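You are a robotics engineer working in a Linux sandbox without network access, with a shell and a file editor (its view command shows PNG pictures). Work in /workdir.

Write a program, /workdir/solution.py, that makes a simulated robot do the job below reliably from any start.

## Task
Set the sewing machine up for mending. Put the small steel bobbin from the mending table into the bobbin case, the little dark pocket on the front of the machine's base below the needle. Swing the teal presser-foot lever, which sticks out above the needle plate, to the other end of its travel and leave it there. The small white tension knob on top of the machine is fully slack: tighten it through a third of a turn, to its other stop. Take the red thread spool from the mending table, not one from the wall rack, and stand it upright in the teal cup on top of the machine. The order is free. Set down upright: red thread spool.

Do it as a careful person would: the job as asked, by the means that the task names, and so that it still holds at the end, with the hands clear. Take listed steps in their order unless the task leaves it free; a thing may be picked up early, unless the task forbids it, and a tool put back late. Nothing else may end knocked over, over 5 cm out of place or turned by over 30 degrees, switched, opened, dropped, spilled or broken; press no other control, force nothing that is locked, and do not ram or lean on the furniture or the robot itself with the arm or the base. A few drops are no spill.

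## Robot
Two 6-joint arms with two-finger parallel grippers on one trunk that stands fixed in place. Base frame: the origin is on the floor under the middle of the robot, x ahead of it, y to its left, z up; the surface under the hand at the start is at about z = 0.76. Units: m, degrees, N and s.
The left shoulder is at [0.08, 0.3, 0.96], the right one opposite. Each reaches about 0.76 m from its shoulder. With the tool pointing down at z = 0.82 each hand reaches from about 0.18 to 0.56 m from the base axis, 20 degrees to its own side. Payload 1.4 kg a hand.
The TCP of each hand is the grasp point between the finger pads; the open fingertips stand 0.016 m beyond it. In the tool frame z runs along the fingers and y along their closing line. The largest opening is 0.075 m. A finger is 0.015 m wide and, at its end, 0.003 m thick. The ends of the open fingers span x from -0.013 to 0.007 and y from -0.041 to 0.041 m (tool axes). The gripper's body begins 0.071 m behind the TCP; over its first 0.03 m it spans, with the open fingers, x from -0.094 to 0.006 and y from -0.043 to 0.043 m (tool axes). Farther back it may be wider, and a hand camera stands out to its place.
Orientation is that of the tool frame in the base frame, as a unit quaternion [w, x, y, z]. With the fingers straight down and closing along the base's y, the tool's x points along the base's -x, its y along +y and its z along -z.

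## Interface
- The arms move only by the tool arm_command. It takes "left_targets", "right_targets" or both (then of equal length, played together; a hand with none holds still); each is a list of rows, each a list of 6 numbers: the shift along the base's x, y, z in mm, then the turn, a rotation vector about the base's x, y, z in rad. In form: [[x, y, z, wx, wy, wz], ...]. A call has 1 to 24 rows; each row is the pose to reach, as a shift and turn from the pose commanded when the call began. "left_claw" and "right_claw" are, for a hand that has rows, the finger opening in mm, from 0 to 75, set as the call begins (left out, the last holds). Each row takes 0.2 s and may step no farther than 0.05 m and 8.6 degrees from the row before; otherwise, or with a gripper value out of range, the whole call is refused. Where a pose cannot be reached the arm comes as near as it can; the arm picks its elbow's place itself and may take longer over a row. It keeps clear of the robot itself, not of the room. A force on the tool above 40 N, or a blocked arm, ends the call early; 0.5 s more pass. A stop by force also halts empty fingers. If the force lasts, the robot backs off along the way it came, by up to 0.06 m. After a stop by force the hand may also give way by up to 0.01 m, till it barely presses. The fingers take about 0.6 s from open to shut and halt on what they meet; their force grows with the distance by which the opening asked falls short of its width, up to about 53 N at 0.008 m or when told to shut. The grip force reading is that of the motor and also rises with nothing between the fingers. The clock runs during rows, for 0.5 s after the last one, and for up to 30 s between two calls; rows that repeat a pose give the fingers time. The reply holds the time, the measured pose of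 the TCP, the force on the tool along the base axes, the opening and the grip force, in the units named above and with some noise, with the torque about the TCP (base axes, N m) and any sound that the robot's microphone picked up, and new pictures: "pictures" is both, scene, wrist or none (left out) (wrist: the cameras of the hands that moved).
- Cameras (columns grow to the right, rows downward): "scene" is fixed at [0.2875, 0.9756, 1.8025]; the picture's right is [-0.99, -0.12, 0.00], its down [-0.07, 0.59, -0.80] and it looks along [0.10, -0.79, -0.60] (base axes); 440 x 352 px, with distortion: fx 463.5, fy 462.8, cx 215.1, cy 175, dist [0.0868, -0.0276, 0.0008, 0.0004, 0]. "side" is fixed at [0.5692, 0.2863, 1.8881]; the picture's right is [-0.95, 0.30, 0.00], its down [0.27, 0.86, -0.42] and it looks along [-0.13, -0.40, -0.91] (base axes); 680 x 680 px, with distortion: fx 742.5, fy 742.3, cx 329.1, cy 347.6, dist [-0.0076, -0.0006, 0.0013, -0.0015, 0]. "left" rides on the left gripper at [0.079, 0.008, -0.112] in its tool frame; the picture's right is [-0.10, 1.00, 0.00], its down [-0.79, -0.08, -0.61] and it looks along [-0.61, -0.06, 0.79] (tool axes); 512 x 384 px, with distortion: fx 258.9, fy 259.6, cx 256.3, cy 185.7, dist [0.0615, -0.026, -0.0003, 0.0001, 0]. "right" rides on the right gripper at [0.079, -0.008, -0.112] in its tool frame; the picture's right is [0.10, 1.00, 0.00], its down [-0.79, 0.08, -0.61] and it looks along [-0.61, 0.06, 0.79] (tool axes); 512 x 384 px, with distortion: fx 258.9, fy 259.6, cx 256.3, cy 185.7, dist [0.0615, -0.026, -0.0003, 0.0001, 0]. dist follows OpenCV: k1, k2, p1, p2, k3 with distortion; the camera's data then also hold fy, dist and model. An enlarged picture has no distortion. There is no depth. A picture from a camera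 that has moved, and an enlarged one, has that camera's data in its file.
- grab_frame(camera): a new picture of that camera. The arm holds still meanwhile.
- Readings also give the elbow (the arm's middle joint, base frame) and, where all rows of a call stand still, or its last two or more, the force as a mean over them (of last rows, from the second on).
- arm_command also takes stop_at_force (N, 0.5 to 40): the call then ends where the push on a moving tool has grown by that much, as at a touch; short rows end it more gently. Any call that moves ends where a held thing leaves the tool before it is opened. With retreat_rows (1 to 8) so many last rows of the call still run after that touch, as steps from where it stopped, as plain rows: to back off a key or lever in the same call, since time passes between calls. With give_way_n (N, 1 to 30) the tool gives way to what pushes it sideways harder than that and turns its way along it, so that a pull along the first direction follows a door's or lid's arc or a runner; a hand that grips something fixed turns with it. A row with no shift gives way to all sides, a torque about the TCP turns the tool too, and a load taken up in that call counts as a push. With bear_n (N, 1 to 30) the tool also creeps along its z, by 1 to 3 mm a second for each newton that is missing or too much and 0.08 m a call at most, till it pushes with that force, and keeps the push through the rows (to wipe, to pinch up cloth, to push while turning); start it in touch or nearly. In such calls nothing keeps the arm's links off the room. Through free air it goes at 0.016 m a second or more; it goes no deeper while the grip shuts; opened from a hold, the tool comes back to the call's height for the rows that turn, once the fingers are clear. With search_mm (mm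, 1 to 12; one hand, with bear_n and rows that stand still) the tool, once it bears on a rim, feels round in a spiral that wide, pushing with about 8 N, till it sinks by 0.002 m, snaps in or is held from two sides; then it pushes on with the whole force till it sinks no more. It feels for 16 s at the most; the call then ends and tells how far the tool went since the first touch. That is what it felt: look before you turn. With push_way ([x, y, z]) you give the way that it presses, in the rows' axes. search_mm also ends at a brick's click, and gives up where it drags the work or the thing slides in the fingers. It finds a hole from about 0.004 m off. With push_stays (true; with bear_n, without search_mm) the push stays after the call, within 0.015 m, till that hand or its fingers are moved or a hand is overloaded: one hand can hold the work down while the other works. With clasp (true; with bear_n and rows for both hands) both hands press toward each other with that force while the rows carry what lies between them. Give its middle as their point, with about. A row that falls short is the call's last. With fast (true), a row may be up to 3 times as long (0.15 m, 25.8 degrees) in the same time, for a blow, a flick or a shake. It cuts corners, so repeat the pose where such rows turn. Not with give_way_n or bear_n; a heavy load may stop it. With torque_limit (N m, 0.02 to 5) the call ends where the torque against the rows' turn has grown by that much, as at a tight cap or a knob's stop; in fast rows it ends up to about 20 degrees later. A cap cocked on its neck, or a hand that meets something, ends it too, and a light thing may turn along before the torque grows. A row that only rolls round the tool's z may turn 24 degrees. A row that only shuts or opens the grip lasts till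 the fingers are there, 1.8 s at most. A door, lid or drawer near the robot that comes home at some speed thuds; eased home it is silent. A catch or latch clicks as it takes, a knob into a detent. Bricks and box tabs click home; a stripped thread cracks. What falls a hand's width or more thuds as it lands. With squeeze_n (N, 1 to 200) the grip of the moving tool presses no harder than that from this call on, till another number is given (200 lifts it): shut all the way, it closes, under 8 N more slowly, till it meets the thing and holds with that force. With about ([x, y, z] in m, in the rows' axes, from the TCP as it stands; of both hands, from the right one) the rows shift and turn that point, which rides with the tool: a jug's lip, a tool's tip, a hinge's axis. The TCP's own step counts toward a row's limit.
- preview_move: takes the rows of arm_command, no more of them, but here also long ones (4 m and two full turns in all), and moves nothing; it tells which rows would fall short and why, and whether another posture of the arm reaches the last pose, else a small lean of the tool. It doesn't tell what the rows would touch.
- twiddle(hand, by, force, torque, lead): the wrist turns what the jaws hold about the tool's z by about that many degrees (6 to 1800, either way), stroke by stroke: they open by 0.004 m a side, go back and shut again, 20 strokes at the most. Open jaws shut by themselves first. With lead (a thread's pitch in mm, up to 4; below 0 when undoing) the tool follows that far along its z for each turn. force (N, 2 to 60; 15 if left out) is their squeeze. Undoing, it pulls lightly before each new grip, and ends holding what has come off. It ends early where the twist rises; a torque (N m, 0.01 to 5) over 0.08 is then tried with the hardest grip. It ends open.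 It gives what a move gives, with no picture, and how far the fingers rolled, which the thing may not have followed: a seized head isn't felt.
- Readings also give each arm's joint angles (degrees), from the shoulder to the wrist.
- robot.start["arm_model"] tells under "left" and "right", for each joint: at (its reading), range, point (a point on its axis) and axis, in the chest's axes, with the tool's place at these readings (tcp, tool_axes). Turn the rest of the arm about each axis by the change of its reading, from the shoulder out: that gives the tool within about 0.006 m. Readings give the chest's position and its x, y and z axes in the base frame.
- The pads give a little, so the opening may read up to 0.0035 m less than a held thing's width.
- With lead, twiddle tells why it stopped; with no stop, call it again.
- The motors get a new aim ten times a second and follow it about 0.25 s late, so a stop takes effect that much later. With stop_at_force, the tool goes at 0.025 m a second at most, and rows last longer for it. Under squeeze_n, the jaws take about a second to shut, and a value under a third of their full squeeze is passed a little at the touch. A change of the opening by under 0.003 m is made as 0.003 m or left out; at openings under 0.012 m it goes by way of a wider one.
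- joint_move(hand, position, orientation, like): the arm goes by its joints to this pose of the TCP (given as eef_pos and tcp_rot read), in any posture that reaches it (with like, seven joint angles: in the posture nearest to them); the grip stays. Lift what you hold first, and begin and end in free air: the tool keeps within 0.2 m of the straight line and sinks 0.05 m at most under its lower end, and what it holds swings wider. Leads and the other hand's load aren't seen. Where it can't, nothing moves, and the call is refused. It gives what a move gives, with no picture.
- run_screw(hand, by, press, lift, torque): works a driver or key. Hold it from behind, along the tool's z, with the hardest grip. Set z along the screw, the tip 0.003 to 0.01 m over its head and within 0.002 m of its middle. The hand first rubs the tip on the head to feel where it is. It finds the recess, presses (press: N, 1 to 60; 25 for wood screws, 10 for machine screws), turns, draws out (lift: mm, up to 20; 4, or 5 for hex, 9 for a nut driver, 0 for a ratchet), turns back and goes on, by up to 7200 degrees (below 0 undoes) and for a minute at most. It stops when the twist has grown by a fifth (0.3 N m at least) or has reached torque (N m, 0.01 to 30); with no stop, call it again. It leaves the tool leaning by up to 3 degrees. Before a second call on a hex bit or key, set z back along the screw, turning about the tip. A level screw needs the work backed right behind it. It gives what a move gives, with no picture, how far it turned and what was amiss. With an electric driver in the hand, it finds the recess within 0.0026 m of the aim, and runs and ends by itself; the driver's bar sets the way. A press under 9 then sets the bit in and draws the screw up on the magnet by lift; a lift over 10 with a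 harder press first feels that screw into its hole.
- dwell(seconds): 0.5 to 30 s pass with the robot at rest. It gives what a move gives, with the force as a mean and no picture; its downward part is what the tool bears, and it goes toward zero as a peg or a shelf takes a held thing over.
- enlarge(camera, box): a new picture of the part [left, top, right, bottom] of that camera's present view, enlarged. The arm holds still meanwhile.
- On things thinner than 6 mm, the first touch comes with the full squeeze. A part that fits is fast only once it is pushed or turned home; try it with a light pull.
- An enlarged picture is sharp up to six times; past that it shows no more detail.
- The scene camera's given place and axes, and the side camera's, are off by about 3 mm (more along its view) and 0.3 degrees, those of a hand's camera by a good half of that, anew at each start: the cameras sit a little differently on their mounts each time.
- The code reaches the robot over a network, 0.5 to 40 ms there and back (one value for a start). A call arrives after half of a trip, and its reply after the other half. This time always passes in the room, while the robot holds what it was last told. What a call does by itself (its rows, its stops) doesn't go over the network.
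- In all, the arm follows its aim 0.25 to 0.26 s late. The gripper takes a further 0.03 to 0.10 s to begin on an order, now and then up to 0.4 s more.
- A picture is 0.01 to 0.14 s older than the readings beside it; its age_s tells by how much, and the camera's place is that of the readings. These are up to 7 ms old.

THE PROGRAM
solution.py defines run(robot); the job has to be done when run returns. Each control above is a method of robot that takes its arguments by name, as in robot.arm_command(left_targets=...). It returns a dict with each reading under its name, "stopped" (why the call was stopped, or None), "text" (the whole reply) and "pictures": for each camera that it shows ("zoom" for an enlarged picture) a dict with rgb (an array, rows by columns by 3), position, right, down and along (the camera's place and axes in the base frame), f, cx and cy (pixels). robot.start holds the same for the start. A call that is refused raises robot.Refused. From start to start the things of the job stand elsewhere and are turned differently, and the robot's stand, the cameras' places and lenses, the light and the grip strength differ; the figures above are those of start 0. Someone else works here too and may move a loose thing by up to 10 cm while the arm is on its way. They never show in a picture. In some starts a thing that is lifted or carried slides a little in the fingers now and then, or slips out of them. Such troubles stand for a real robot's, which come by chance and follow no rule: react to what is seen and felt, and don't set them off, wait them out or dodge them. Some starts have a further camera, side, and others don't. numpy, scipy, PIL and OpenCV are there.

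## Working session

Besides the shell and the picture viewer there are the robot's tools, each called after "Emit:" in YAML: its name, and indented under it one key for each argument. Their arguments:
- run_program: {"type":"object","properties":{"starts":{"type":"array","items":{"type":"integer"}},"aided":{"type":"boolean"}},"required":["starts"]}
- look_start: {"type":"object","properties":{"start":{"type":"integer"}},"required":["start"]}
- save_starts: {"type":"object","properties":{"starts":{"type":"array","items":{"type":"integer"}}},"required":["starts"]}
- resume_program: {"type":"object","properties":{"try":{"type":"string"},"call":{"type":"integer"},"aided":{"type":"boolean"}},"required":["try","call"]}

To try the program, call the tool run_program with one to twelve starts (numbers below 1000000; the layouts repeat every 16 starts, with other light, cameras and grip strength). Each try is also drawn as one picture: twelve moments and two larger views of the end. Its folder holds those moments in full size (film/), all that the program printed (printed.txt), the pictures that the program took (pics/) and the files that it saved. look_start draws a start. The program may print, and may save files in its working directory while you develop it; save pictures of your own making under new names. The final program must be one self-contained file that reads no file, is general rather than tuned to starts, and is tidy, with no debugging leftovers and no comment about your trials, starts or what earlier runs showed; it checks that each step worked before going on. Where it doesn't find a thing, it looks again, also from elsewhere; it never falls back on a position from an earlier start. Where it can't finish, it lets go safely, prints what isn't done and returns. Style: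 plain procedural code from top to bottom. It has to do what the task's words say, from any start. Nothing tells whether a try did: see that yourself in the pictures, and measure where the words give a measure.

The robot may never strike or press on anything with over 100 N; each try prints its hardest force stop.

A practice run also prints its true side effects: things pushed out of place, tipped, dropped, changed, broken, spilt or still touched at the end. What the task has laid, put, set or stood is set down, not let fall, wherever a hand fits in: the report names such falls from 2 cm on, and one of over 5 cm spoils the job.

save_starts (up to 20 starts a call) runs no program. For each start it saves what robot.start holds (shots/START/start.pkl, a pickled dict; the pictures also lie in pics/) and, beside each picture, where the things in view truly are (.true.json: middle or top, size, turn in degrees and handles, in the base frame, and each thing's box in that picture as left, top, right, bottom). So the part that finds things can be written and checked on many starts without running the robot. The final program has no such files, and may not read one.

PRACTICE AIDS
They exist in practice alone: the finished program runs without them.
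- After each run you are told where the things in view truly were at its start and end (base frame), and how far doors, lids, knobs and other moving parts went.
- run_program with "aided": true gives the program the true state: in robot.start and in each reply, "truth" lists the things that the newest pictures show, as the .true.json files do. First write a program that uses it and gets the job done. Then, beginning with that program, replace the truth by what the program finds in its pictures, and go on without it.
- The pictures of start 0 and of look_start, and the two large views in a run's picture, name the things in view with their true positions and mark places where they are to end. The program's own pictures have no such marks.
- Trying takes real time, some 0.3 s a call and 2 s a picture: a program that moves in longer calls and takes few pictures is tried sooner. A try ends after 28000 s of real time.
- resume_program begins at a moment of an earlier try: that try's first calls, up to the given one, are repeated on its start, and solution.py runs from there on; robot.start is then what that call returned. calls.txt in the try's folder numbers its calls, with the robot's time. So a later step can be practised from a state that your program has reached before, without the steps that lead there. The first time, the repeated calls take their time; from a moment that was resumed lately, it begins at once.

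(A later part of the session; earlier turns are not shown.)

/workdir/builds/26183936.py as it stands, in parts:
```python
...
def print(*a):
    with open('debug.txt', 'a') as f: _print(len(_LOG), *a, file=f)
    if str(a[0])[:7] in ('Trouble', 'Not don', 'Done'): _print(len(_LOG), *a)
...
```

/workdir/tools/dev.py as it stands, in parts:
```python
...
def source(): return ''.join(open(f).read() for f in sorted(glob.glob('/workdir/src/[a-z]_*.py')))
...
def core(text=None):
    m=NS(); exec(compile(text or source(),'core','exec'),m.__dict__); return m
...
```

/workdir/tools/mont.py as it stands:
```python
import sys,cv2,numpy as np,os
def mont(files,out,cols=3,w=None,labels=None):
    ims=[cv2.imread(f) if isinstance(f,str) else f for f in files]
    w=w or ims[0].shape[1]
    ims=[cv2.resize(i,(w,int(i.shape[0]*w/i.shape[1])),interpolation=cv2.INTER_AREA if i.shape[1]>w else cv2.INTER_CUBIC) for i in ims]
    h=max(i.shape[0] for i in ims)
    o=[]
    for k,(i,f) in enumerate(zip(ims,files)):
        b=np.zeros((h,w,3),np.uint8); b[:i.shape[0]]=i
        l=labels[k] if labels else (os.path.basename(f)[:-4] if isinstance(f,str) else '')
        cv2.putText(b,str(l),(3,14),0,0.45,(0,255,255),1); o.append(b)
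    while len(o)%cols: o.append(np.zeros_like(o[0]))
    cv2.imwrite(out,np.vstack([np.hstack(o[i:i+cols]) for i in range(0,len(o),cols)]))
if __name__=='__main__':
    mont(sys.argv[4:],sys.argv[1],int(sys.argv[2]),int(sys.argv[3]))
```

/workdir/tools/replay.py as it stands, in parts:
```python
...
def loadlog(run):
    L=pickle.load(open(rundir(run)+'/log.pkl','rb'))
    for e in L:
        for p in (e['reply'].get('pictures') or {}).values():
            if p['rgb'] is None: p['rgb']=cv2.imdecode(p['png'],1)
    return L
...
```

```bash
cd /workdir && cat src/e_table.py src/f_job.py
```

```text
# ---------------------------------------------------------------- finding loose things on the table

CELL = 0.002
TABLE_GRID = np.stack(np.meshgrid(np.arange(-0.36, -0.07, CELL), np.arange(-0.36, 0.41, CELL), [0.0],
                                  indexing="ij"), -1)[:, :, 0]


def coloured(picture, colour):
    """The pixels that are red, grey or white."""
    light = picture.channels["seam"] + 5
    if colour == "red":
        return picture.channels["red"] > 0.4 * light
    return (-picture.channels["plain"] < 0.22 * light) & (light > (135 if colour == "white" else 30))


def spots(picture, view, colour, height, radius, least):
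    """Places on the table over which a round spot of a colour lies at that height, the clearest first."""
    pixels = project(picture, apply(view, TABLE_GRID + height * UP))
    machine = cover(picture, view, [body for _, body in MACHINE] + [CASE + 0.01 * UP], 1)
    seen = 1 - sample(np.maximum(picture.blind, machine), pixels)
    found = sample(coloured(picture, colour).astype("f4"), pixels) * seen
    span = np.arange(-15, 16) * CELL / radius
    distance = np.hypot(*np.meshgrid(span, span))
    inner, ring = distance < 0.85, abs(distance - 1.55) < 0.25
    inner_found, inner_seen, ring_found, ring_seen = (cv2.filter2D(image, -1, kernel / kernel.sum())
                                                      for kernel in (inner, ring) for image in (found, seen))
    score = inner_found / (inner_seen + 0.01) - ring_found / (ring_seen + 0.01)
    score = cv2.GaussianBlur(score * (inner_seen > 0.7) * (ring_seen > 0.4), (0, 0), 1)
    peaks = (score > least) & (score == cv2.dilate(score, np.ones((21, 21), "u1")))
    return TABLE_GRID[peaks][np.argsort(-score[peaks])]


def on_table(thing, lying, values):
    """The pose of a thing on the table, from the x and y of its middle and, if it lies, its heading."""
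    if not lying:
        return frame((values[0], values[1], 0))
    middle = frame((values[0], values[1], thing.axle), values[2] * UP) @ frame(turn=(0, np.pi / 2, 0))
    return middle @ frame(-thing.height / 2 * UP)


def arm_bodies(arm):
    """Rough hulls of an arm's links and of its gripper in the machine's frame."""
    tool, points, _ = chain(arm, arm.angles)
    ends = apply(inverse(arm.machine), np.vstack([points, apply(tool, (-0.02, 0, -0.12))]))
    girth = solid(2, (-50, circle(0, 0, 35)), (0, circle(0, 0, 60)), (50, circle(0, 0, 35)))
    links = [np.vstack([start + girth, end + girth]) for start, end in zip(ends, ends[1:])]
    return links + [apply(tool_pose(arm), body) for body in gripper_bodies(arm.gap) + [HAND_CAMERA]]


def without_robot(arm, camera, picture, view):
    if camera == arm.side:
        return without_gripper(arm, picture)
    return blinded(picture, cover(picture, view, arm_bodies(arm) + arm_bodies(arm.other), 2))


def sightings(arm, camera, picture, view, thing):
    """How well the thing's outline, standing or lying, fits enlargements of the likely spots."""
    for place in spots(picture, view, thing.colour, *thing.spot, 0.4)[:4]:
        closer = close_up(arm.robot, camera, picture, apply(view, place + thing.spot[0] * UP), 0.06)
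        closer_view = inverse(closer.pose) @ picture.pose @ view
        closer = without_robot(arm, camera, closer, closer_view)
        spread = np.diag([0.3 * thing.height, 0.3 * thing.height, 0.25]) ** 2
        for lying, angle in [(False, 0)] + [(True, angle) for angle in np.arange(6) * np.pi / 6]:
            fit = match(closer, thing.shapes, thing.blocks,
                        lambda values: closer_view @ on_table(thing, lying, values), place + angle * UP, spread, 3000, 5)
            print("  candidate", camera, thing.name, lying, fit.values * [1000, 1000, 57], fit.hits, round(fit.share, 2))
            if fit.hits >= 20:
                yield Record(share=fit.share - 0.1 * lying, lying=lying, values=fit.values)
                if fit.share > 0.8 and not lying:
                    return


def other_things(picture, view, own_body):
    """The boxes of the spools and bobbins that a picture shows besides the given body."""
    picture = blinded(picture, cover(picture, view, [own_body], 1))
    return [[spot - other.radius * (1 - UP), spot + other.radius * (1 - UP) + other.height * UP]
            for other, colour in ((SPOOL, "white"), (BOBBIN, "grey"))
            for spot in spots(picture, view, colour, other.height, other.radius, 0.7)]


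def survey(arm, thing):
    """Look over the table for a thing, from several places if need be, and note what else stands about.

    Gives the best sighting, or None if the thing is not to be seen.
    """
    sign = 1 if arm.side == "left" else -1
    best, shown = Record(share=0), []
    for y, yaw in ((0.13, 0), (0.0, -20), (0.23, 0), (-0.1, -30), (0.08, 25)):
        pose = hand_pose((-0.26, sign * y + 0.02, 0.2), sign * yaw, 15)
        if best.share > 0.7 or plan(arm, [pose]) is None:
            continue
        move(arm, pose)
        for camera in [arm.side] + fixed_cameras(arm.robot):
            picture, view = view_from(arm, camera)
            picture = without_robot(arm, camera, picture, view)
            shown.append((picture, view))
            if best.share < 0.75:
                best = max([best, *sightings(arm, camera, picture, view, thing)], key=lambda seen: seen.share)
    if best.share < 0.52:
        return None
    body = apply(on_table(thing, best.lying, best.values), bulk(thing, 0.008))
    arm.obstacles = [box for picture, view in shown for box in other_things(picture, view, body)]
    print("  obstacles", *[np.r_[np.mean(box, 0)[:2], box[1][2]] * 1000 for box in arm.obstacles])
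    return best


def track(arm, thing, lying):
    """Refine the belief about the hand and a thing on the table; tells whether the thing is still there."""
    middle = apply(on_table(thing, lying, arm.belief[THING]), thing.height / 2 * UP)
    closer = without_gripper(arm, look_closer(arm, look(arm), middle, 0.02 + thing.height / 2))
    arm.covariance[THING, THING] += np.diag([0.003, 0.003, 0.03]) ** 2
    arm.covariance[PLAY, PLAY] += np.diag(2.5 * PLAY_SPREAD) ** 2
    fit = match(closer, thing.shapes, thing.blocks,
                lambda belief: camera_view(arm, closer, belief) @ on_table(thing, lying, belief[THING]),
                arm.belief, arm.covariance, 3000)
    there = fit.share > 0.55 and fit.hits >= 8 and fit.surprise < 5
    print("  track", thing.name, fit.values[THING] * [1000, 1000, 57], fit.hits, round(fit.share, 2), round(fit.surprise, 1))
    if there:
        arm.belief, arm.covariance = fit.values, fit.covariance
    return there


# ---------------------------------------------------------------- getting ready

SEARCH_MIDDLE = np.array([0.64, 0.0, TABLE_HEIGHT])
SEARCH_SPREAD = np.array([0.06, 0.1, 0.004])


def find_machine_frame(robot):
    """The machine's frame in the base frame, as a fixed camera shows it; None if none makes it out."""
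    for camera in 2 * fixed_cameras(robot):
        picture = snapshot(robot, camera)
        fit = match(picture, MACHINE, MACHINE_BLOCKS,
                    lambda values: inverse(picture.pose) @ frame(values[:3], values[3] * UP),
                    np.r_[SEARCH_MIDDLE, 0], np.diag(np.r_[SEARCH_SPREAD, 0.12]) ** 2, 25000, 5)
        if fit.hits >= 48 and fit.share > 0.35:
            return frame(fit.values[:3], fit.values[3] * UP)
    return None


def heading(arm, place):
    """The direction from the arm's shoulder to a place, in degrees."""
    way = place - apply(inverse(arm.machine), arm.points[0])
    return np.degrees(np.arctan2(way[1], way[0]))


def standby(arm, height=0.25, tilt=42):
    """A pose in free air in front of the machine."""
    place = np.array([-0.25, 0.14 if arm.side == "left" else -0.07, height])
    return hand_pose(place, 0.7 * heading(arm, place), tilt)


def park(arm):
    travel(arm, inverse(arm.machine) @ arm.rest_pose)


def calibrate(arm):
    """Show the machine to the hand's camera from a few poses."""
    seen = 0
    for height, tilt in ((0.25, 42), (0.32, 58), (0.2, 30), (0.27, 35), (0.22, 50)):
        move(arm, standby(arm, height, tilt))
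        seen += look(arm, 0 if seen else 25000).placed
        if seen == 2:
            return
    raise Trouble(f"the {arm.side} camera does not make out the machine")


def get_ready(robot):
    """Find the machine and learn where each hand truly is; gives the left and the right arm."""
    machine = find_machine_frame(robot)
    arms = [new_arm(robot, side, frame(SEARCH_MIDDLE) if machine is None else machine) for side in ("left", "right")]
    for arm, other in zip(arms, arms[::-1]):
        arm.other = other
        find_fingers(arm, prepare(robot.start["pictures"][arm.side]))
        park(arm)
    for arm in arms:
        if machine is None:
            arm.covariance[BASE, BASE] += np.diag(SEARCH_SPREAD) ** 2
        calibrate(arm)
        if machine is None:
            # The search has put the machine's offset down to the arm's base: hand it over to the machine.
            offset = difference(base_pose(arm, arm.rest, arm.belief), arm.tool)[:3] * (1 - UP)
            arm.belief[BASE] -= offset
            arm.machine = frame(-offset) @ arm.machine
        print("machine", arm.machine[:3, 3] * 1000)
        park(arm)
    return arms


def backed(pose, back, up):
    """The pose drawn back against the hand's heading, and raised."""
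    way = np.cross(pose[:3, 1], UP)
    return shifted(pose, up * UP - back * way / length(way))


def withdraw(arm):
    """Lift the hand clear of its work and bring it to the front of the machine."""
    for lift in (0.03, 0.02, 0.01, 0):
        raised = shifted(tool_pose(arm), lift * UP)
        front = shifted(raised, (min(0, -0.2 - raised[0, 3]), 0, max(0, 0.1 - raised[2, 3])))
        if plan(arm, [raised, front]) is not None:
            break
    move(arm, raised, step=0.008, free=False)
    move(arm, front)
    travel(arm, standby(arm))
    if arm.was_stopped:
        renew_command(arm)


# ---------------------------------------------------------------- the tension knob

def knob_pose(yaw, tilt):
    way = frame(turn=np.radians(yaw) * UP)[:3, 0]
    return hand_pose(KNOB + 0.005 * way + 0.004 * UP, yaw, tilt, TIP)


def knob_stroke(arm):
    """The widest clockwise stroke round the knob that the arm manages: (worth, tilt, first yaw, last yaw)."""
    options = [(0, 0, 0, 0)]
    yaws = np.arange(35, -36, -5) if arm.side == "left" else np.arange(45, -26, -5)
    for tilt in (60, 66, 72, 78, 84):
        reached = [yaw for yaw in yaws if posture(arm, shifted(knob_pose(yaw, tilt), 0.025 * UP)) is not None]
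        if reached:
            options.append((reached[0] - reached[-1] - 0.3 * (tilt - 60), tilt, reached[0], reached[-1]))
    return max(options)


def pointer_angle(arm):
    """Which way the red mark on top of the knob lies, in degrees; None if no camera makes it out."""
    span = np.arange(-0.028, 0.028, 0.00025)
    grid = np.stack(np.meshgrid(span, span, [KNOB_HEIGHT]), -1)[:, :, 0] + KNOB
    for camera in fixed_cameras(arm.robot) + [arm.side]:
        if camera == arm.side:
            move(arm, standby(arm, 0.44, 55))
        picture, view = view_from(arm, camera)
        closer = close_up(arm.robot, camera, picture, apply(view, grid.mean((0, 1))), 0.04)
        seen = apply(inverse(closer.pose) @ picture.pose @ view, grid)
        red = sample(closer.channels["red"], project(closer, seen)).ravel()
        if red.max() > 20:
            spread, axes = np.linalg.eigh(np.cov(grid[..., :2].reshape(-1, 2).T, aweights=(red - 0.4 * red.max()).clip(0)))
            print("  pointer", camera, red.max(), np.sqrt(spread) * 1000, (np.degrees(np.arctan2(axes[1, 1], axes[0, 1])) + 90) % 180 - 90)
            if 2 * spread[0] < spread[1] < 0.003 ** 2:
                return (np.degrees(np.arctan2(axes[1, 1], axes[0, 1])) + 90) % 180 - 90
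    return None


def turn_knob(arm):
    _, tilt, first, last = knob_stroke(arm)
    print("knob", arm.side, tilt, first, last)
    facing = np.clip(heading(arm, KNOB), last, first)
    hover = backed(knob_pose(facing, tilt), 0.07, 0.025)
    move(arm, standby(arm))
    set_grip(arm, 0.05)
    pointer = POINTER_SLACK
    for _ in range(7):
        move(arm, backed(hover, 0.06, 0.02))
        look(arm)
        move(arm, hover)
        look_closer(arm, look(arm), KNOB, 0.09)
        move(arm, backed(knob_pose(facing, tilt), 0.015, 0.02))
        move(arm, *[shifted(knob_pose(yaw, tilt), 0.02 * UP) for yaw in np.linspace(facing, first, 5)])
        look(arm)
        move(arm, knob_pose(first, tilt), step=0.005)
        settle(arm, knob_pose(first, tilt), TIP, 0.0015)
        print("  miss", difference(knob_pose(first, tilt), tool_pose(arm))[:3] * 1000)
        stroke = min(first - last, pointer - POINTER_TIGHT + 14) if 0.012 < set_grip(arm, 0, 10) < 0.032 else 0
        print("  gap", arm.gap, "stroke", stroke)
        move(arm, *[knob_pose(yaw, tilt) for yaw in np.linspace(first, first - stroke, 16)], free=False)
        set_grip(arm, 0.05)
        move(arm, shifted(knob_pose(first - stroke, tilt), 0.022 * UP), step=0.008)
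        move(arm, hover, backed(hover, 0.06, 0.02))
        seen = pointer_angle(arm)
        expected = pointer - (0.8 if seen is None else 0.9) * stroke
        pointer = expected if seen is None else seen
        if expected < POINTER_TIGHT - 3 and pointer < POINTER_TIGHT + 4:
            return
    raise Trouble("the knob did not come to its stop")


# ---------------------------------------------------------------- the presser-foot lever

def lever_frame(angle):
    return frame(LEVER_PIVOT, (0, -np.radians(angle), 0))


def lever_is_down(arm):
    """Whether the hand's camera sees the lever's paddle at the lower end of its travel."""
    halfway = LEVER_TRAVEL / 2
    closer = look_closer(arm, look(arm), apply(lever_frame(halfway), (-LEVER_LENGTH, 0, 0)), 0.06)
    view = camera_view(arm, closer, arm.belief)
    fit = match(without_gripper(arm, closer), PADDLE, [], lambda values: view @ frame(values[1:]) @ lever_frame(values[0]),
                np.array([halfway, 0, 0, 0]), np.diag([halfway, 0.001, 0.001, 0.001]) ** 2, 3000, 5)
    print("  lever", fit.values * [1, 1000, 1000, 1000], fit.hits, round(fit.share, 2))
    return fit.share > 0.5 and fit.values[0] > LEVER_TRAVEL - 2.5


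def pressing(angle, above=0.0):
    """The tool pose that has the finger tips on the paddle of the lever at that angle."""
    return hand_pose(apply(lever_frame(angle), (-LEVER_LENGTH, 0, 0.0034 + above)), -10, 60, TIP)


def swing_lever(arm):
    watching = backed(pressing(0), 0.07, 0.03)
    move(arm, standby(arm), watching)
    set_grip(arm, 0, 20)
    for beyond in (4, 7, 10):
        if lever_is_down(arm):
            return
        move(arm, pressing(0, 0.012))
        settle(arm, pressing(0, 0.012), TIP, 0.002)
        move(arm, *map(pressing, np.linspace(0, LEVER_TRAVEL + beyond, 14)), step=0.006, free=False)
        move(arm, backed(pressing(LEVER_TRAVEL, 0.015), 0.02, 0), watching)
    if not lever_is_down(arm):
        raise Trouble("the lever did not go to its end")
```

```bash
cd /workdir && cat src/g_things.py; cat tools/t39.py tools/build.py tools/logwrap.py tools/replay.py
```

```text
# ---------------------------------------------------------------- taking and holding a loose thing

APPROACH = ((0.05, 0.085), (0.03, 0.035), (0.0, 0.0))


def clearance(pose, opening, boxes):
    """The least distance between the hand with its camera and some boxes."""
    parts = np.linspace(0, 1, 9)[:, None, None, None]
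    points = np.vstack([(body * parts + body[:, None] * (1 - parts)).reshape(-1, 3)
                        for body in gripper_bodies(opening) + [HAND_CAMERA]])
    points, boxes = apply(pose, points), np.array(boxes)
    return length(np.maximum(0, np.maximum(boxes[:, :1] - points, points - boxes[:, 1:])), axis=2).min()


def grasp_pose(thing, lying, values, yaw, tilt):
    """The tool pose that has a thing on the table between the fingers."""
    if not lying:
        return hand_pose((values[0], values[1], thing.grip_height), yaw, tilt, thing.grip_point)
    axis = frame(turn=values[2] * UP)[:3, 0]
    along = (thing.grip_height - thing.height / 2) * np.cos(values[2] - np.radians(yaw)) * axis
    return hand_pose(along + (values[0], values[1], thing.radius), yaw, tilt, (0, 0, 0.0215 - thing.radius))


def grasp_options(arm, lying, values, tilt):
    """The ways to take a thing, as (cost, yaw, tilt); a lying one is best taken along it, from behind."""
    natural = heading(arm, np.r_[values[:2], 0])
    if not lying:
        return [(0.0001 * abs(offset), natural + offset, tilt) for offset in range(-90, 91, 5)]
    options = []
    for quarter in range(4):
        offset = (np.degrees(values[2]) + 90 * quarter - natural + 180) % 360 - 180
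        options += [(0.0002 * tilt + 0.00002 * abs(offset) + 0.008 * (quarter % 2), natural + offset, tilt)
                    for tilt in (-15, -5, 5, 15, 30, 45) if abs(offset) < 110]
    return options


def best_grasp(arm, thing, lying, values, tilt):
    """The yaw and tilt at which the hand gets at a thing with room to spare; None if there is none."""
    boxes = arm.obstacles + [[body.min(0), body.max(0)] for body in MACHINE_BOXES + FITTINGS]
    boxes.append(apply(inverse(arm.machine), ROBOT_STAND))
    options = []
    for cost, yaw, tilt in grasp_options(arm, lying, values, tilt):
        poses = [backed(grasp_pose(thing, lying, values, yaw, tilt), *offsets) for offsets in APPROACH]
        if plan(arm, poses, 0.05) is not None:
            room = min(clearance(pose, opening_for(thing, lying, values, yaw), boxes) for pose in poses)
            options += [(min(room, 0.025) - cost, yaw, tilt)] if room > 0 else []
    print("  grasp", lying, len(options), options and max(options))
    return max(options)[1:] if options else None


def opening_for(thing, lying, values, yaw):
    by_its_ends = lying and abs(np.sin(values[2] - np.radians(yaw))) > 0.7
    return max(thing.opening, min(thing.height + 0.03, 0.075)) if by_its_ends else thing.opening


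def holding(arm):
    return arm.load is not None and arm.load.thing.widths[0] < arm.gap < arm.load.thing.widths[1]


def check_grip(arm):
    if not holding(arm):
        raise Trouble(f"the {arm.load.thing.name} is not between the fingers")


def grip(arm, thing, pose):
    """Shut the fingers on a thing that has this pose, and lift it a little."""
    set_grip(arm, 0, 30)
    pose = inverse(tool_pose(arm)) @ pose
    pose[1, 3] -= apply(pose, thing.height / 2 * UP)[1]
    arm.load = Record(thing=thing, pose=pose, seen=False)
    DEV_LOAD(arm, "gripped")
    check_grip(arm)
    move(arm, shifted(tool_pose(arm), 0.022 * UP), step=0.006, free=False)


def pick_up(arm, thing, sighting, tilt):
    """Take a thing that was seen on the table and lift it."""
    lying, values = sighting.lying, sighting.values
    grasp = best_grasp(arm, thing, lying, values, tilt)
    if grasp is None:
        raise Trouble(f"the hand cannot get at the {thing.name}")
    yaw, tilt = grasp
    set_grip(arm, opening_for(thing, lying, values, yaw))
    arm.belief[THING] = values
    arm.covariance[THING] = arm.covariance[:, THING] = 0
    arm.covariance[THING, THING] = np.diag([0.008, 0.008, 0.15]) ** 2
    for stage, offsets in enumerate(APPROACH):
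        pose = grasp_pose(thing, lying, arm.belief[THING], yaw, tilt)
        move(arm, backed(pose, *offsets), step=0.008 if stage else 0.025)
        if not track(arm, thing, lying):
            move(arm, *[backed(pose, *offsets) for offsets in APPROACH[stage::-1]], step=0.012)
            raise Trouble(f"the {thing.name} is no longer where it was")
    x, y, angle = arm.belief[THING]
    settle(arm, grasp_pose(thing, lying, (x, y, angle), yaw, tilt), thing.grip_point)
    square_to_jaws = np.radians(yaw + 90 * round(abs(np.sin(angle - np.radians(yaw)))))
    grip(arm, thing, on_table(thing, lying, (x, y, square_to_jaws)))
    watch_load(arm)
    DEV_LOAD(arm, "lifted")
    move(arm, shifted(tool_pose(arm), 0.06 * UP))


def load_pose(arm):
    """Where the held thing is in the machine's frame."""
    return tool_pose(arm) @ arm.load.pose


def upright_tilt(arm):
    """The tilt of the hand at which the held thing is upright."""
    return np.degrees(np.arctan2(-arm.load.pose[0, 2], -arm.load.pose[2, 2]))


def lean(pose):
    return np.degrees(np.arccos(min(pose[2, 2], 1)))


def watch_load(arm):
    """Check that the thing is still held, and look at it and at the machine behind it."""
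    check_grip(arm)
    find_load(arm, look_closer(arm, look(arm), load_pose(arm)[:3, 3], 0.02 + arm.load.thing.height / 2))


def free_place(arm, thing, tilt):
    """A clear place on the table, near the arm's shoulder or else where the thing was, and a yaw to get at it."""
    sign = 1 if arm.side == "left" else -1
    places = [(x, sign * y - arm.machine[1, 3]) for y in (0.12, 0.07, 0.17, 0.02, 0.22) for x in (-0.27, -0.22)]
    places = [place for place in places if all(length(np.mean(box, 0)[:2] - place) > 0.07 for box in arm.obstacles)]
    for x, y in places + [arm.belief[THING][:2]]:
        grasp = best_grasp(arm, thing, False, (x, y, 0), tilt)
        if grasp is not None:
            return (x, y, 0), grasp[0]
    raise Trouble(f"there is no room on the table for the {thing.name}")


def put_down(arm):
    """Set the held thing on the table: upright if the hand can turn it so far, else lying."""
    thing, tilt = arm.load.thing, upright_tilt(arm)
    tilt = np.clip(tilt if tilt < thing.table_tilt + thing.rights_from else tilt - 90, 5, thing.table_tilt)
    place, yaw = free_place(arm, thing, tilt)
    pose = hand_pose(place, yaw, tilt, apply(arm.load.pose, thing.height / 2 * UP))
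    pose[2, 3] -= min(apply(pose @ arm.load.pose, bulk(thing, 0))[:, 2].min(), apply(pose, TIP)[2] - 0.002)
    print("  put down", place, yaw, tilt, lean(pose @ arm.load.pose))
    for height in (0.08, 0.02):
        move(arm, shifted(pose, height * UP))
        look(arm)
    move(arm, pose, step=0.004)
    DEV_LOAD(arm, "table")
    let_go(arm, 0.025)
    move(arm, backed(pose, *APPROACH[0]))


def let_go(arm, wider):
    """Open the fingers by so much and draw them up and away."""
    set_grip(arm, min(arm.gap + wider, 0.075))
    arm.load = None
    move(arm, backed(tool_pose(arm), 0.005, 0.02), step=0.005, free=False)


# ---------------------------------------------------------------- setting the spool and the bobbin in their places

def over_place(arm, aim, height, ahead=0.0):
    """The tool pose that has the held thing's foot at a height over the floor of its place."""
    tilt = np.clip(upright_tilt(arm), *aim.tilts)
    return hand_pose(arm.load.thing.floor + (ahead, 0, height), aim.yaw, tilt, arm.load.pose[:3, 3])


def check_lean(arm, aim):
    if not arm.load.seen or lean(over_place(arm, aim, 0) @ arm.load.pose) > aim.most_lean:
        raise Trouble(f"the {arm.load.thing.name} sits askew in the fingers")


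def bring_near(arm, aim):
    """Carry the held thing to just before its place."""
    check_lean(arm, aim)
    near = backed(over_place(arm, aim, arm.load.thing.depth), 0.05, 0.025)
    front = near.copy()
    front[0, 3] = min(-0.17, near[0, 3] - 0.03)
    for pose in (front, near):
        move(arm, pose)
        watch_load(arm)
        DEV_LOAD(arm, "near")


def hover(arm, aim, heights, ahead=0.0):
    """Bring the held thing down to just over the rim of its place, looking on the way."""
    for height, step in zip(heights, (0.012, 0.004)):
        check_lean(arm, aim)
        move(arm, over_place(arm, aim, arm.load.thing.depth + height, ahead), step=step)
        watch_load(arm)
        DEV_LOAD(arm, "hover")
    return over_place(arm, aim, arm.load.thing.depth + heights[-1], ahead)


def seated(arm, thing, aim):
    """Whether the hand's camera sees the thing stand upright in its place, from one of a few poses."""
    over_rim = hand_pose(thing.floor + (thing.depth + thing.grip_height) * UP, aim.yaw, aim.tilt, thing.grip_point)
    for back, up in ((0.05, 0.025), (0.07, 0.045), (0.1, 0.055)):
        move(arm, backed(over_rim, back, up))
        closer = look_closer(arm, look(arm), thing.floor + thing.height / 2 * UP, 0.02 + thing.height / 2)
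        view = camera_view(arm, closer, arm.belief)
        fit = match(without_gripper(arm, closer), thing.seated_shapes, thing.blocks + thing.holder,
                    lambda values: view @ frame(thing.floor + values[:3], values[3:]), np.zeros(6),
                    np.diag([0.003, 0.003, 0.001, 0.015, 0.015, 0.001]) ** 2, 3000, 5)
        print("  seated", fit.values * [1000, 1000, 1000, 57, 57, 57], fit.hits, round(fit.share, 2), round(fit.surprise, 1))
        if fit.share > 0.6 and fit.hits >= 12 and fit.surprise < 4.5:
            return True
    return False


def spool_aim(arm):
    """How the hand goes to the cup: as little tilted as the arm's reach allows."""
    yaw = heading(arm, CUP_FLOOR)
    for tilt in range(60, 80):
        angles = posture(arm, hand_pose(CUP_FLOOR + 0.084 * UP, yaw, tilt))
        if angles is not None and angles[2] > np.radians(38):
            break
    return Record(yaw=yaw, tilt=tilt, tilts=(tilt, 80), most_lean=22)


def lower_spool(arm, aim):
    """Bring the spool's foot down to the floor of the cup; if it rests on the rim, lift it and aim anew."""
    for ahead in (-0.001, -0.003, 0.001):
        settle(arm, hover(arm, aim, (0.027, 0.015), ahead), arm.load.pose[:3, 3], 0.001, (0, 1, 0))
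        move(arm, over_place(arm, aim, CUP_DEPTH - 0.006, ahead),
             over_place(arm, aim, 0, -0.01 * load_pose(arm)[0, 2]), step=0.003, free=False)
        DEV_LOAD(arm, "down")
        if holding(arm) and load_pose(arm)[2, 3] < CUP_FLOOR[2] + 0.009:
            return
        move(arm, shifted(tool_pose(arm), 0.012 * UP), step=0.004)
    raise Trouble("the spool does not go into the cup")


def place_spool(arm):
    aim = spool_aim(arm)
    sighting = survey(arm, SPOOL)
    if sighting is not None:
        pick_up(arm, SPOOL, sighting, min(aim.tilt, SPOOL.table_tilt))
        bring_near(arm, aim)
        lower_spool(arm, aim)
        let_go(arm, 0.025)
    if not seated(arm, SPOOL, aim):
        raise Trouble("the spool is not seen upright in the cup")


def lower_bobbin(arm, aim):
    """Bring the bobbin as deep into its case as the finger tips, which stay above the rim, allow."""
    for _ in range(3):
        settle(arm, hover(arm, aim, (0.016, 0.004)), arm.load.pose[:3, 3])
        DEV_LOAD(arm, "settled")
        lowest = over_place(arm, aim, 0)
        lowest[2, 3] += max(0, CASE_FLOOR[2] + CASE_DEPTH + 0.001 - apply(lowest, TIP)[2])
        for _ in range(2):
            if tool_pose(arm)[2, 3] > lowest[2, 3] + 0.002:
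                move(arm, lowest, step=0.002)
        watch_load(arm)
        DEV_LOAD(arm, "down")
        foot = load_pose(arm)[:3, 3] - CASE_FLOOR
        if np.abs(foot[:2]).max() < 0.003 and foot[2] < CASE_DEPTH + 0.001 and lean(load_pose(arm)) < aim.most_lean:
            return
        move(arm, shifted(tool_pose(arm), 0.012 * UP), step=0.004)
    raise Trouble("the bobbin does not go into its case")


def pinch_over_case(arm, aim):
    """Shut the fingers just over the case: a bobbin that is caught on the rim drops in or is taken out."""
    over_rim = hand_pose(CASE_FLOOR + (-0.003, 0, CASE_DEPTH + 0.002), aim.yaw, aim.tilt, TIP)
    set_grip(arm, 0.04)
    for height in (0.025, 0.012):
        move(arm, shifted(over_rim, height * UP), step=0.008)
        look_closer(arm, look(arm), CASE_FLOOR, 0.04)
    settle(arm, shifted(over_rim, 0.01 * UP), TIP)
    move(arm, over_rim, step=0.002, free=False)
    grip(arm, BOBBIN, frame(CASE_FLOOR + 0.005 * UP))


def place_bobbin(arm):
    aim = Record(yaw=-5, tilt=BOBBIN.table_tilt, tilts=(42, 56), most_lean=15)
    sighting = survey(arm, BOBBIN)
    if sighting is not None:
        pick_up(arm, BOBBIN, sighting, aim.tilt)
        bring_near(arm, aim)
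        lower_bobbin(arm, aim)
        let_go(arm, 0.01)
    if not seated(arm, BOBBIN, aim):
        pinch_over_case(arm, aim)
        raise Trouble("the bobbin did not lie flat in its case")


def DEV_LOAD(arm, tag=""):
    if "truth" not in arm.robot.start:
        return print("  ", tag, "foot", (load_pose(arm)[:3, 3] - arm.load.thing.floor) * 1000, "tilt", round(lean(load_pose(arm))), "gap", arm.gap)
    thing = arm.load.thing
    truth = {t["name"]: t for t in arm.robot.grab_frame(camera=arm.side).get("truth", [])}
    start = {t["name"]: t for t in arm.robot.start.get("truth", [])}
    name = "red thread spool" if thing is SPOOL else "wound bobbin"
    pose = load_pose(arm)
    if name in truth and "sewing machine tension dial" in start:
        centre = np.array(truth[name]["centre"]) - start["sewing machine tension dial"]["pivot"] + KNOB
        print("  ", tag, "foot", (pose[:3, 3] - thing.floor) * 1000, "est-true", (apply(pose, thing.height / 2 * UP) - centre) * 1000,
              "tilt", round(lean(pose)), truth[name]["tilt"], "gap", arm.gap)


# ---------------------------------------------------------------- the job

def get_clear(arm):
    """Put back on the table what the hand still holds, or else loosen its grip, and withdraw it."""
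    for _ in range(3):
        try:
            if holding(arm):
                withdraw(arm)
                watch_load(arm)
                put_down(arm)
            elif arm.gap < 0.035:
                arm.load = None
                set_grip(arm, arm.gap + 0.015)
            arm.load = None
            withdraw(arm)
            return
        except (Trouble, arm.robot.Refused) as trouble:
            print(f"Trouble in withdrawing: {trouble}")
    raise Trouble(f"the {arm.side} hand does not get clear")


def attempt(step, arm, tries):
    """Do a step, if need be anew, and bring the arm back to rest; tells whether the step is done."""
    done = False
    for _ in range(tries):
        try:
            step(arm)
            done = True
        except (Trouble, arm.robot.Refused) as trouble:
            print(f"Trouble: {trouble}")
        get_clear(arm)
        if done:
            break
    park(arm)
    return done


def run(robot):
    done = dict.fromkeys(("tension knob", "red spool", "presser-foot lever", "bobbin"), False)
    try:
        left, right = get_ready(robot)
        done["tension knob"] = attempt(turn_knob, max(left, right, key=knob_stroke), 2)
        done["red spool"] = attempt(place_spool, right, 8)
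        done["presser-foot lever"] = attempt(swing_lever, left, 2)
        done["bobbin"] = attempt(place_bobbin, left, 8)
        # The hand has since worked close by the lever, so see to it once more.
        done["presser-foot lever"] = attempt(swing_lever, left, 2)
    except (Trouble, robot.Refused) as trouble:
        print(f"Trouble: {trouble}")
    not_done = [name for name in done if not done[name]]
    print("Not done: " + ", ".join(not_done) if not_done else "Done: the machine is set up.")
from replay import *
C,L,M=replay(sys.argv[1],open(rundir(sys.argv[1])+'/solution.py').read().split('import pickle, traceback')[0])
lo,hi=int(sys.argv[2]),int(sys.argv[3])
sel=[m for m in M if lo<=m.call<=hi]
for m in sel: print(m.call,m.who,m.fit.hits,round(m.fit.share,2),round(m.fit.surprise,1))
show(C,sel[:12],cols=4,w=450)
import sys; sys.path.insert(0,'/workdir/tools')
from dev import source
s=source()
args=sys.argv[1:]
if args and args[0]!='final':
    for a in args:
        if a!='log': s+='\n\n'+open(a).read()
    s+='\n\n'+open('/workdir/tools/logwrap.py').read()
import time; b=time.strftime('%d%H%M%S'); s=s.replace("name='start',","name='start', build='%s',"%b); open('/workdir/builds/%s.py'%b,'w').write(s)
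open('/workdir/solution.py','w').write(s); compile(s,'solution.py','exec'); print(len(s.splitlines()),'lines')
import pickle, traceback
np.set_printoptions(suppress=True, linewidth=200, precision=1)
_LOG = []
_print = print
def print(*a):
    with open('debug.txt', 'a') as f: _print(len(_LOG), *a, file=f)
    if str(a[0])[:7] in ('Trouble', 'Not don', 'Done'): _print(len(_LOG), *a)
class _Robot:
    def __init__(self, robot):
        self.robot, self.start, self.Refused = robot, robot.start, robot.Refused
        _LOG.append(dict(name='start', args={}, reply=robot.start))
    def __getattr__(self, name):
        def call(**k):
            r = getattr(self.robot, name)(**k)
            kept = dict(r)
            if kept.get('pictures'):
                kept['pictures'] = {n: dict(p, rgb=None, png=cv2.imencode('.png', p['rgb'])[1]) for n, p in r['pictures'].items()}
            _LOG.append(dict(name=name, args=k, reply=kept))
            return r
        return call
_run = run
def run(robot):
    try:
        _run(_Robot(robot))
    except Exception:
        traceback.print_exc(file=__import__('sys').stdout)
    finally:
        pickle.dump(_LOG, open('log.pkl', 'wb'))
from dev import *
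import io,contextlib
class End(Exception): pass
class Fake:
    class Refused(Exception): pass
    def __init__(s,L): s.L=L; s.i=0; s.start=L[0]['reply']
    def __getattr__(s,name):
        def call(**k):
            s.i+=1
            if s.i>=len(s.L) or s.L[s.i]['name']!=name: raise End('%d %s'%(s.i,name))
            return s.L[s.i]['reply']
        return call
def rundir(run): return sorted(glob.glob(f'/workdir/runs/{run}*'))[0]
def loadlog(run):
    L=pickle.load(open(rundir(run)+'/log.pkl','rb'))
    for e in L:
        for p in (e['reply'].get('pictures') or {}).values():
            if p['rgb'] is None: p['rgb']=cv2.imdecode(p['png'],1)
    return L
def replay(run,text=None,quiet=True):
    L=loadlog(run); d=rundir(run)
    if text is None:
        f=d+'/solution.py' if os.path.exists(d+'/solution.py') else '/workdir/builds/'+L[0].get('build','last')+'.py'
        text=open(f).read().split('import pickle, traceback')[0]
    C=core(text); F=Fake(L); M=[]; m0=C.match
    def match(picture,shapes,blocks,view_of,mean,cov,*a,**k):
        r=m0(picture,shapes,blocks,view_of,mean,cov,*a,**k)
        M.append(C.Record(call=F.i,who=sys._getframe(1).f_code.co_name,picture=picture,shapes=shapes,blocks=blocks,view=view_of(r.values),view0=view_of(mean),fit=r,mean=mean,cov=cov,a=a,views=(view_of(r.values),C.twists(view_of,r.values)))); return r
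    C.match=match; out=io.StringIO()
    with contextlib.redirect_stdout(out):
        try: C.run(F)
        except End as e: print('END',e)
    if not quiet: print(out.getvalue())
    return C,L,M
def show(C,M,cols=4,w=470,out='/workdir/tmp/m.png',flip=True):
    ims=[overlay(C,m.picture,m.view,m.shapes,m.blocks) for m in M]
    mont([i[::-1,::-1].copy() if flip else i for i in ims],out,cols,w,['%d %s h%d s%.2f'%(m.call,m.who,m.fit.hits,m.fit.share) for m in M])
def pics(L,calls,cols=4,w=470,out='/workdir/tmp/m.png'):
    ims=[];lab=[]
    for i in calls:
        for n,p in (L[i]['reply'].get('pictures') or {}).items():
            cam=L[i]['args'].get('camera',n); im=p['rgb'][...,::-1]
            ims.append((im[::-1,::-1] if cam in('left','right') else im).copy()); lab.append('%d %s'%(i,cam))
    mont(ims,out,cols,w,lab)
```

```bash
cd /workdir && grep -H "lever" runs/022_start1*/debug.txt | grep -v start111; cd tools && timeout 500 python3 t39.py 022_start111 119 137
```

```text
runs/022_start100/debug.txt:105   lever [ 0.7 -0.1 -0.4  0.2] 18 0.56
runs/022_start100/debug.txt:113   lever [34.4  0.1  0.3 -0.3] 40 0.93
runs/022_start100/debug.txt:177   lever [34.6  0.3  0.3 -0.2] 41 0.93
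runs/022_start101/debug.txt:108   lever [ 0.8 -0.  -0.2  0.1] 17 0.53
runs/022_start101/debug.txt:114   lever [34.4  0.1  0.4 -0.3] 39 0.93
runs/022_start101/debug.txt:173   lever [34.1  0.1  0.5 -0.3] 37 0.88
runs/022_start102/debug.txt:127   lever [ 0.9 -0.  -0.3  0.2] 18 0.56
runs/022_start102/debug.txt:134   lever [34.4 -0.   0.4 -0.3] 40 0.93
runs/022_start102/debug.txt:195   lever [34.3  0.1  0.4 -0.3] 40 0.93
runs/022_start103/debug.txt:108   lever [ 0.7 -0.  -0.2  0.2] 18 0.56
runs/022_start103/debug.txt:113   lever [34.6  0.2  0.2 -0.2] 38 0.88
runs/022_start103/debug.txt:171   lever [34.5  0.3  0.3 -0.1] 40 0.93
runs/022_start104/debug.txt:103   lever [ 0.8 -0.  -0.3  0.1] 18 0.56
runs/022_start104/debug.txt:110   lever [34.4 -0.   0.4 -0.3] 39 0.91
runs/022_start104/debug.txt:168   lever [34.2 -0.   0.5 -0.4] 40 0.93
runs/022_start105/debug.txt:109   lever [ 0.7 -0.  -0.2  0. ] 15 0.47
runs/022_start105/debug.txt:115   lever [34.3 -0.   0.4 -0.4] 40 0.93
runs/022_start105/debug.txt:179   lever [34.2  0.   0.4 -0.3] 40 0.93
runs/022_start106/debug.txt:108   lever [ 0.8 -0.  -0.2  0.2] 21 0.64
runs/022_start106/debug.txt:114   lever [34.6  0.2  0.3 -0.2] 39 0.91
runs/022_start106/debug.txt:174   lever [34.8  0.3  0.3 -0.1] 41 0.93
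runs/022_start107/debug.txt:102   lever [ 0.4  0.  -0.2  0.2] 18 0.56
runs/022_start107/debug.txt:108   lever [32.6  0.2  0.1 -0.2] 40 0.93
runs/022_start107/debug.txt:166   lever [34.4  0.2  0.3 -0.2] 39 0.91
runs/022_start108/debug.txt:125   lever [ 0.5 -0.  -0.3  0.2] 18 0.56
runs/022_start108/debug.txt:132   lever [34.   0.1  0.4 -0.3] 39 0.91
runs/022_start108/debug.txt:188   lever [34.   0.1  0.4 -0.3] 40 0.93
runs/022_start109/debug.txt:123   lever [ 0.6 -0.  -0.2  0.1] 17 0.53
runs/022_start109/debug.txt:128   lever [34.2  0.2  0.3 -0.3] 40 0.93
runs/022_start109/debug.txt:189   lever [34.2  0.1  0.4 -0.3] 39 0.91
runs/022_start110/debug.txt:100   lever [ 0.8 -0.  -0.3  0.2] 17 0.53
runs/022_start110/debug.txt:105   lever [34.3 -0.1  0.4 -0.4] 40 0.93
runs/022_start110/debug.txt:166   lever [34.3  0.   0.4 -0.3] 40 0.93
120 find_machine 119 0.72 2.9
121 find_machine 77 0.49 1.6
121 lever_is_down 16 0.5 1.0
128 find_machine 119 0.72 1.8
129 find_machine 88 0.56 1.6
129 lever_is_down 19 0.44 1.0
135 find_machine 118 0.71 1.1
136 find_machine 94 0.6 1.3
136 lever_is_down 19 0.44 1.0
```

View /workdir/tmp/m.png

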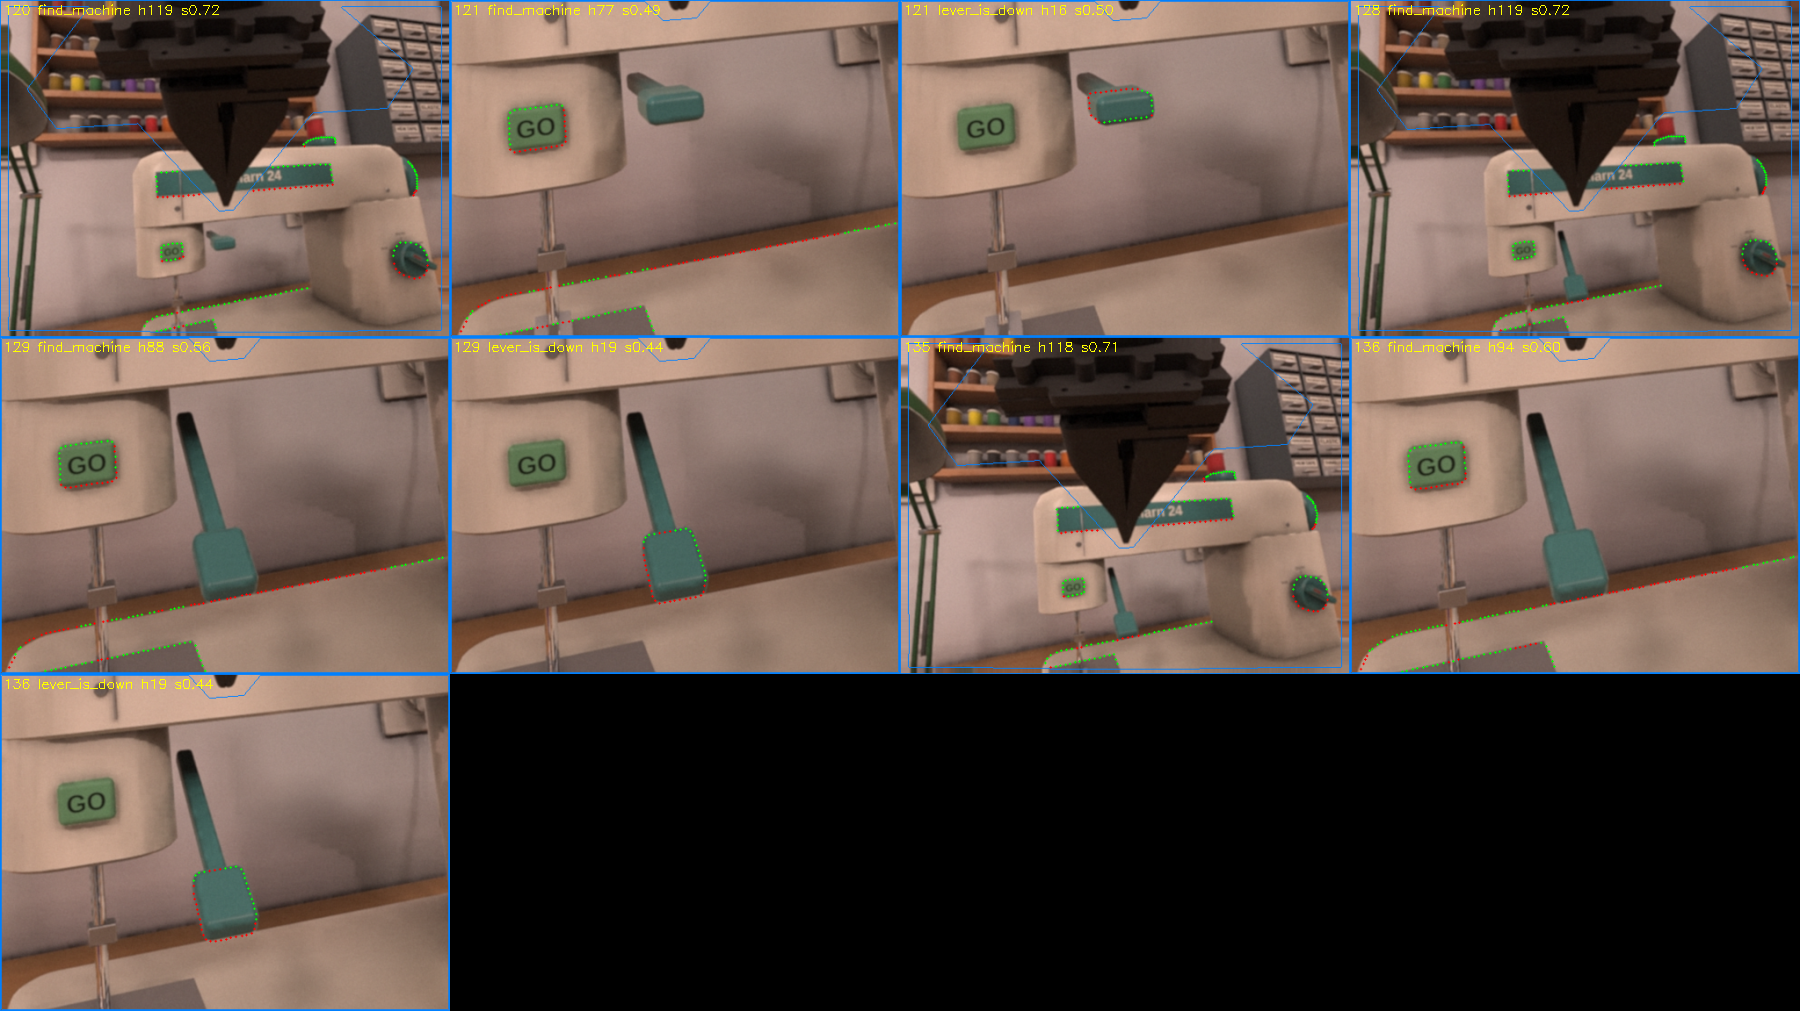

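```bash
cd /workdir/tools && cat dev.py | head -60; cat > t42.py <<'E'
from replay import *
C=core(source())
for run in sys.argv[1:]:
    L=loadlog(run); out=[]
    for i,e in enumerate(L):
        for n,p in (e['reply'].get('pictures') or {}).items():
            cam=e['args'].get('camera',n)
            image=cv2.GaussianBlur(p['rgb'].astype('f4'),(0,0),0.8)
            some=image[::4,::4].reshape(-1,3)
            neutral=(some.mean(1)>90)&(np.ptp(some,axis=1)<0.22*some.mean(1))
            white=np.median(some[neutral],0) if neutral.mean()>0.03 else np.full(3,160.)
            out.append((cam,n=='zoom',neutral.mean(),white))
    for cam in ('left','right','scene','side'):
        s=[o for o in out if o[0]==cam]
        if s:
            nm=np.array([o[2] for o in s]); w=np.array([o[3]/o[3].mean() for o in s])
            print(run,cam,len(s),'neutral min/med',nm.min().round(2),np.median(nm).round(2),'fallbacks',(nm<=0.03).sum(),'r-b med',np.median(w[:,0]-w[:,2]).round(2), 'range',(w[:,0]-w[:,2]).min().round(2),(w[:,0]-w[:,2]).max().round(2))
E
timeout 500 python3 t42.py 022_start111 022_start110 022_start109 022_start108 022_start107 022_start106 022_start105 022_start104
```

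```text
import sys,os,pickle,glob,json,numpy as np,cv2
sys.path.insert(0,'/workdir/tools')
from mont import mont
np.set_printoptions(suppress=True,linewidth=200,precision=2)
def source(): return ''.join(open(f).read() for f in sorted(glob.glob('/workdir/src/[a-z]_*.py')))
class NS: pass
def core(text=None):
    m=NS(); exec(compile(text or source(),'core','exec'),m.__dict__); return m
def overlay(C,pic,view,shapes,blocks=(),k=1):
    im=cv2.resize(pic.rgb[...,::-1],None,fx=k,fy=k,interpolation=cv2.INTER_CUBIC)
    for ch,P,N in C.outline(pic,view,shapes,blocks):
        uv=C.project(pic,C.apply(view,P)); f,ok=C.find_edges(pic,ch,uv,N,3.)
        for u,g,ff in zip(uv,ok,f): cv2.circle(im,tuple(((u+.5)*k-.5).round().astype(int)),1,(0,255,0) if g and np.linalg.norm(ff-u)<1.3 else (0,0,255),-1)
    cs,_=cv2.findContours(cv2.resize(pic.blind.astype('u1'),None,fx=k,fy=k),1,1); cv2.drawContours(im,cs,-1,(255,128,0),1)
    return im
022_start111 left 56 neutral min/med 0.0 0.02 fallbacks 33 r-b med 0.0 range 0.0 0.22
022_start111 right 35 neutral min/med 0.05 0.44 fallbacks 0 r-b med -0.03 range -0.08 0.02
022_start111 scene 3 neutral min/med 0.53 0.58 fallbacks 0 r-b med -0.02 range -0.02 -0.01
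022_start111 side 12 neutral min/med 0.16 0.4 fallbacks 0 r-b med 0.0 range -0.02 0.07
022_start110 left 31 neutral min/med 0.02 0.43 fallbacks 1 r-b med 0.05 range -0.0 0.15
022_start110 right 31 neutral min/med 0.14 0.47 fallbacks 0 r-b med 0.03 range -0.03 0.14
022_start110 scene 3 neutral min/med 0.52 0.54 fallbacks 0 r-b med -0.01 range -0.01 -0.0
022_start110 side 8 neutral min/med 0.41 0.41 fallbacks 0 r-b med 0.01 range 0.01 0.07
022_start109 left 39 neutral min/med 0.08 0.41 fallbacks 0 r-b med 0.0 range -0.04 0.11
022_start109 right 29 neutral min/med 0.08 0.44 fallbacks 0 r-b med -0.09 range -0.14 -0.01
022_start109 scene 4 neutral min/med 0.31 0.32 fallbacks 0 r-b med 0.01 range 0.01 0.01
022_start109 side 10 neutral min/med 0.14 0.43 fallbacks 0 r-b med -0.02 range -0.03 0.05
022_start108 left 43 neutral min/med 0.02 0.38 fallbacks 2 r-b med 0.06 range 0.0 0.17
022_start108 right 23 neutral min/med 0.05 0.5 fallbacks 0 r-b med -0.03 range -0.09 0.03
022_start108 scene 3 neutral min/med 0.47 0.49 fallbacks 0 r-b med -0.04 range -0.05 -0.04
022_start108 side 11 neutral min/med 0.07 0.4 fallbacks 0 r-b med 0.03 range 0.03 0.1
022_start107 left 39 neutral min/med 0.02 0.42 fallbacks 1 r-b med -0.04 range -0.09 0.07
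022_start107 right 22 neutral min/med 0.12 0.46 fallbacks 0 r-b med -0.04 range -0.05 0.05
022_start107 scene 4 neutral min/med 0.34 0.45 fallbacks 0 r-b med 0.02 range -0.0 0.03
022_start107 side 8 neutral min/med 0.38 0.38 fallbacks 0 r-b med 0.02 range 0.02 0.08
022_start106 left 31 neutral min/med 0.01 0.42 fallbacks 2 r-b med 0.04 range -0.03 0.13
022_start106 right 31 neutral min/med 0.04 0.44 fallbacks 0 r-b med 0.03 range -0.02 0.09
022_start106 scene 3 neutral min/med 0.48 0.49 fallbacks 0 r-b med 0.02 range 0.01 0.03
022_start106 side 9 neutral min/med 0.13 0.33 fallbacks 0 r-b med -0.07 range -0.07 0.0
022_start105 left 31 neutral min/med 0.01 0.41 fallbacks 1 r-b med 0.03 range -0.02 0.12
022_start105 right 31 neutral min/med 0.04 0.44 fallbacks 0 r-b med 0.01 range -0.05 0.08
022_start105 scene 3 neutral min/med 0.33 0.37 fallbacks 0 r-b med -0.06 range -0.07 -0.05
022_start105 side 9 neutral min/med 0.06 0.31 fallbacks 0 r-b med 0.04 range 0.04 0.11
022_start104 left 31 neutral min/med 0.0 0.39 fallbacks 4 r-b med -0.01 range -0.07 0.07
022_start104 right 31 neutral min/med 0.1 0.44 fallbacks 0 r-b med -0.02 range -0.07 0.1
022_start104 scene 3 neutral min/med 0.37 0.4 fallbacks 0 r-b med -0.04 range -0.05 -0.03
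022_start104 side 9 neutral min/med 0.01 0.41 fallbacks 1 r-b med -0.06 range -0.07 0.0
```

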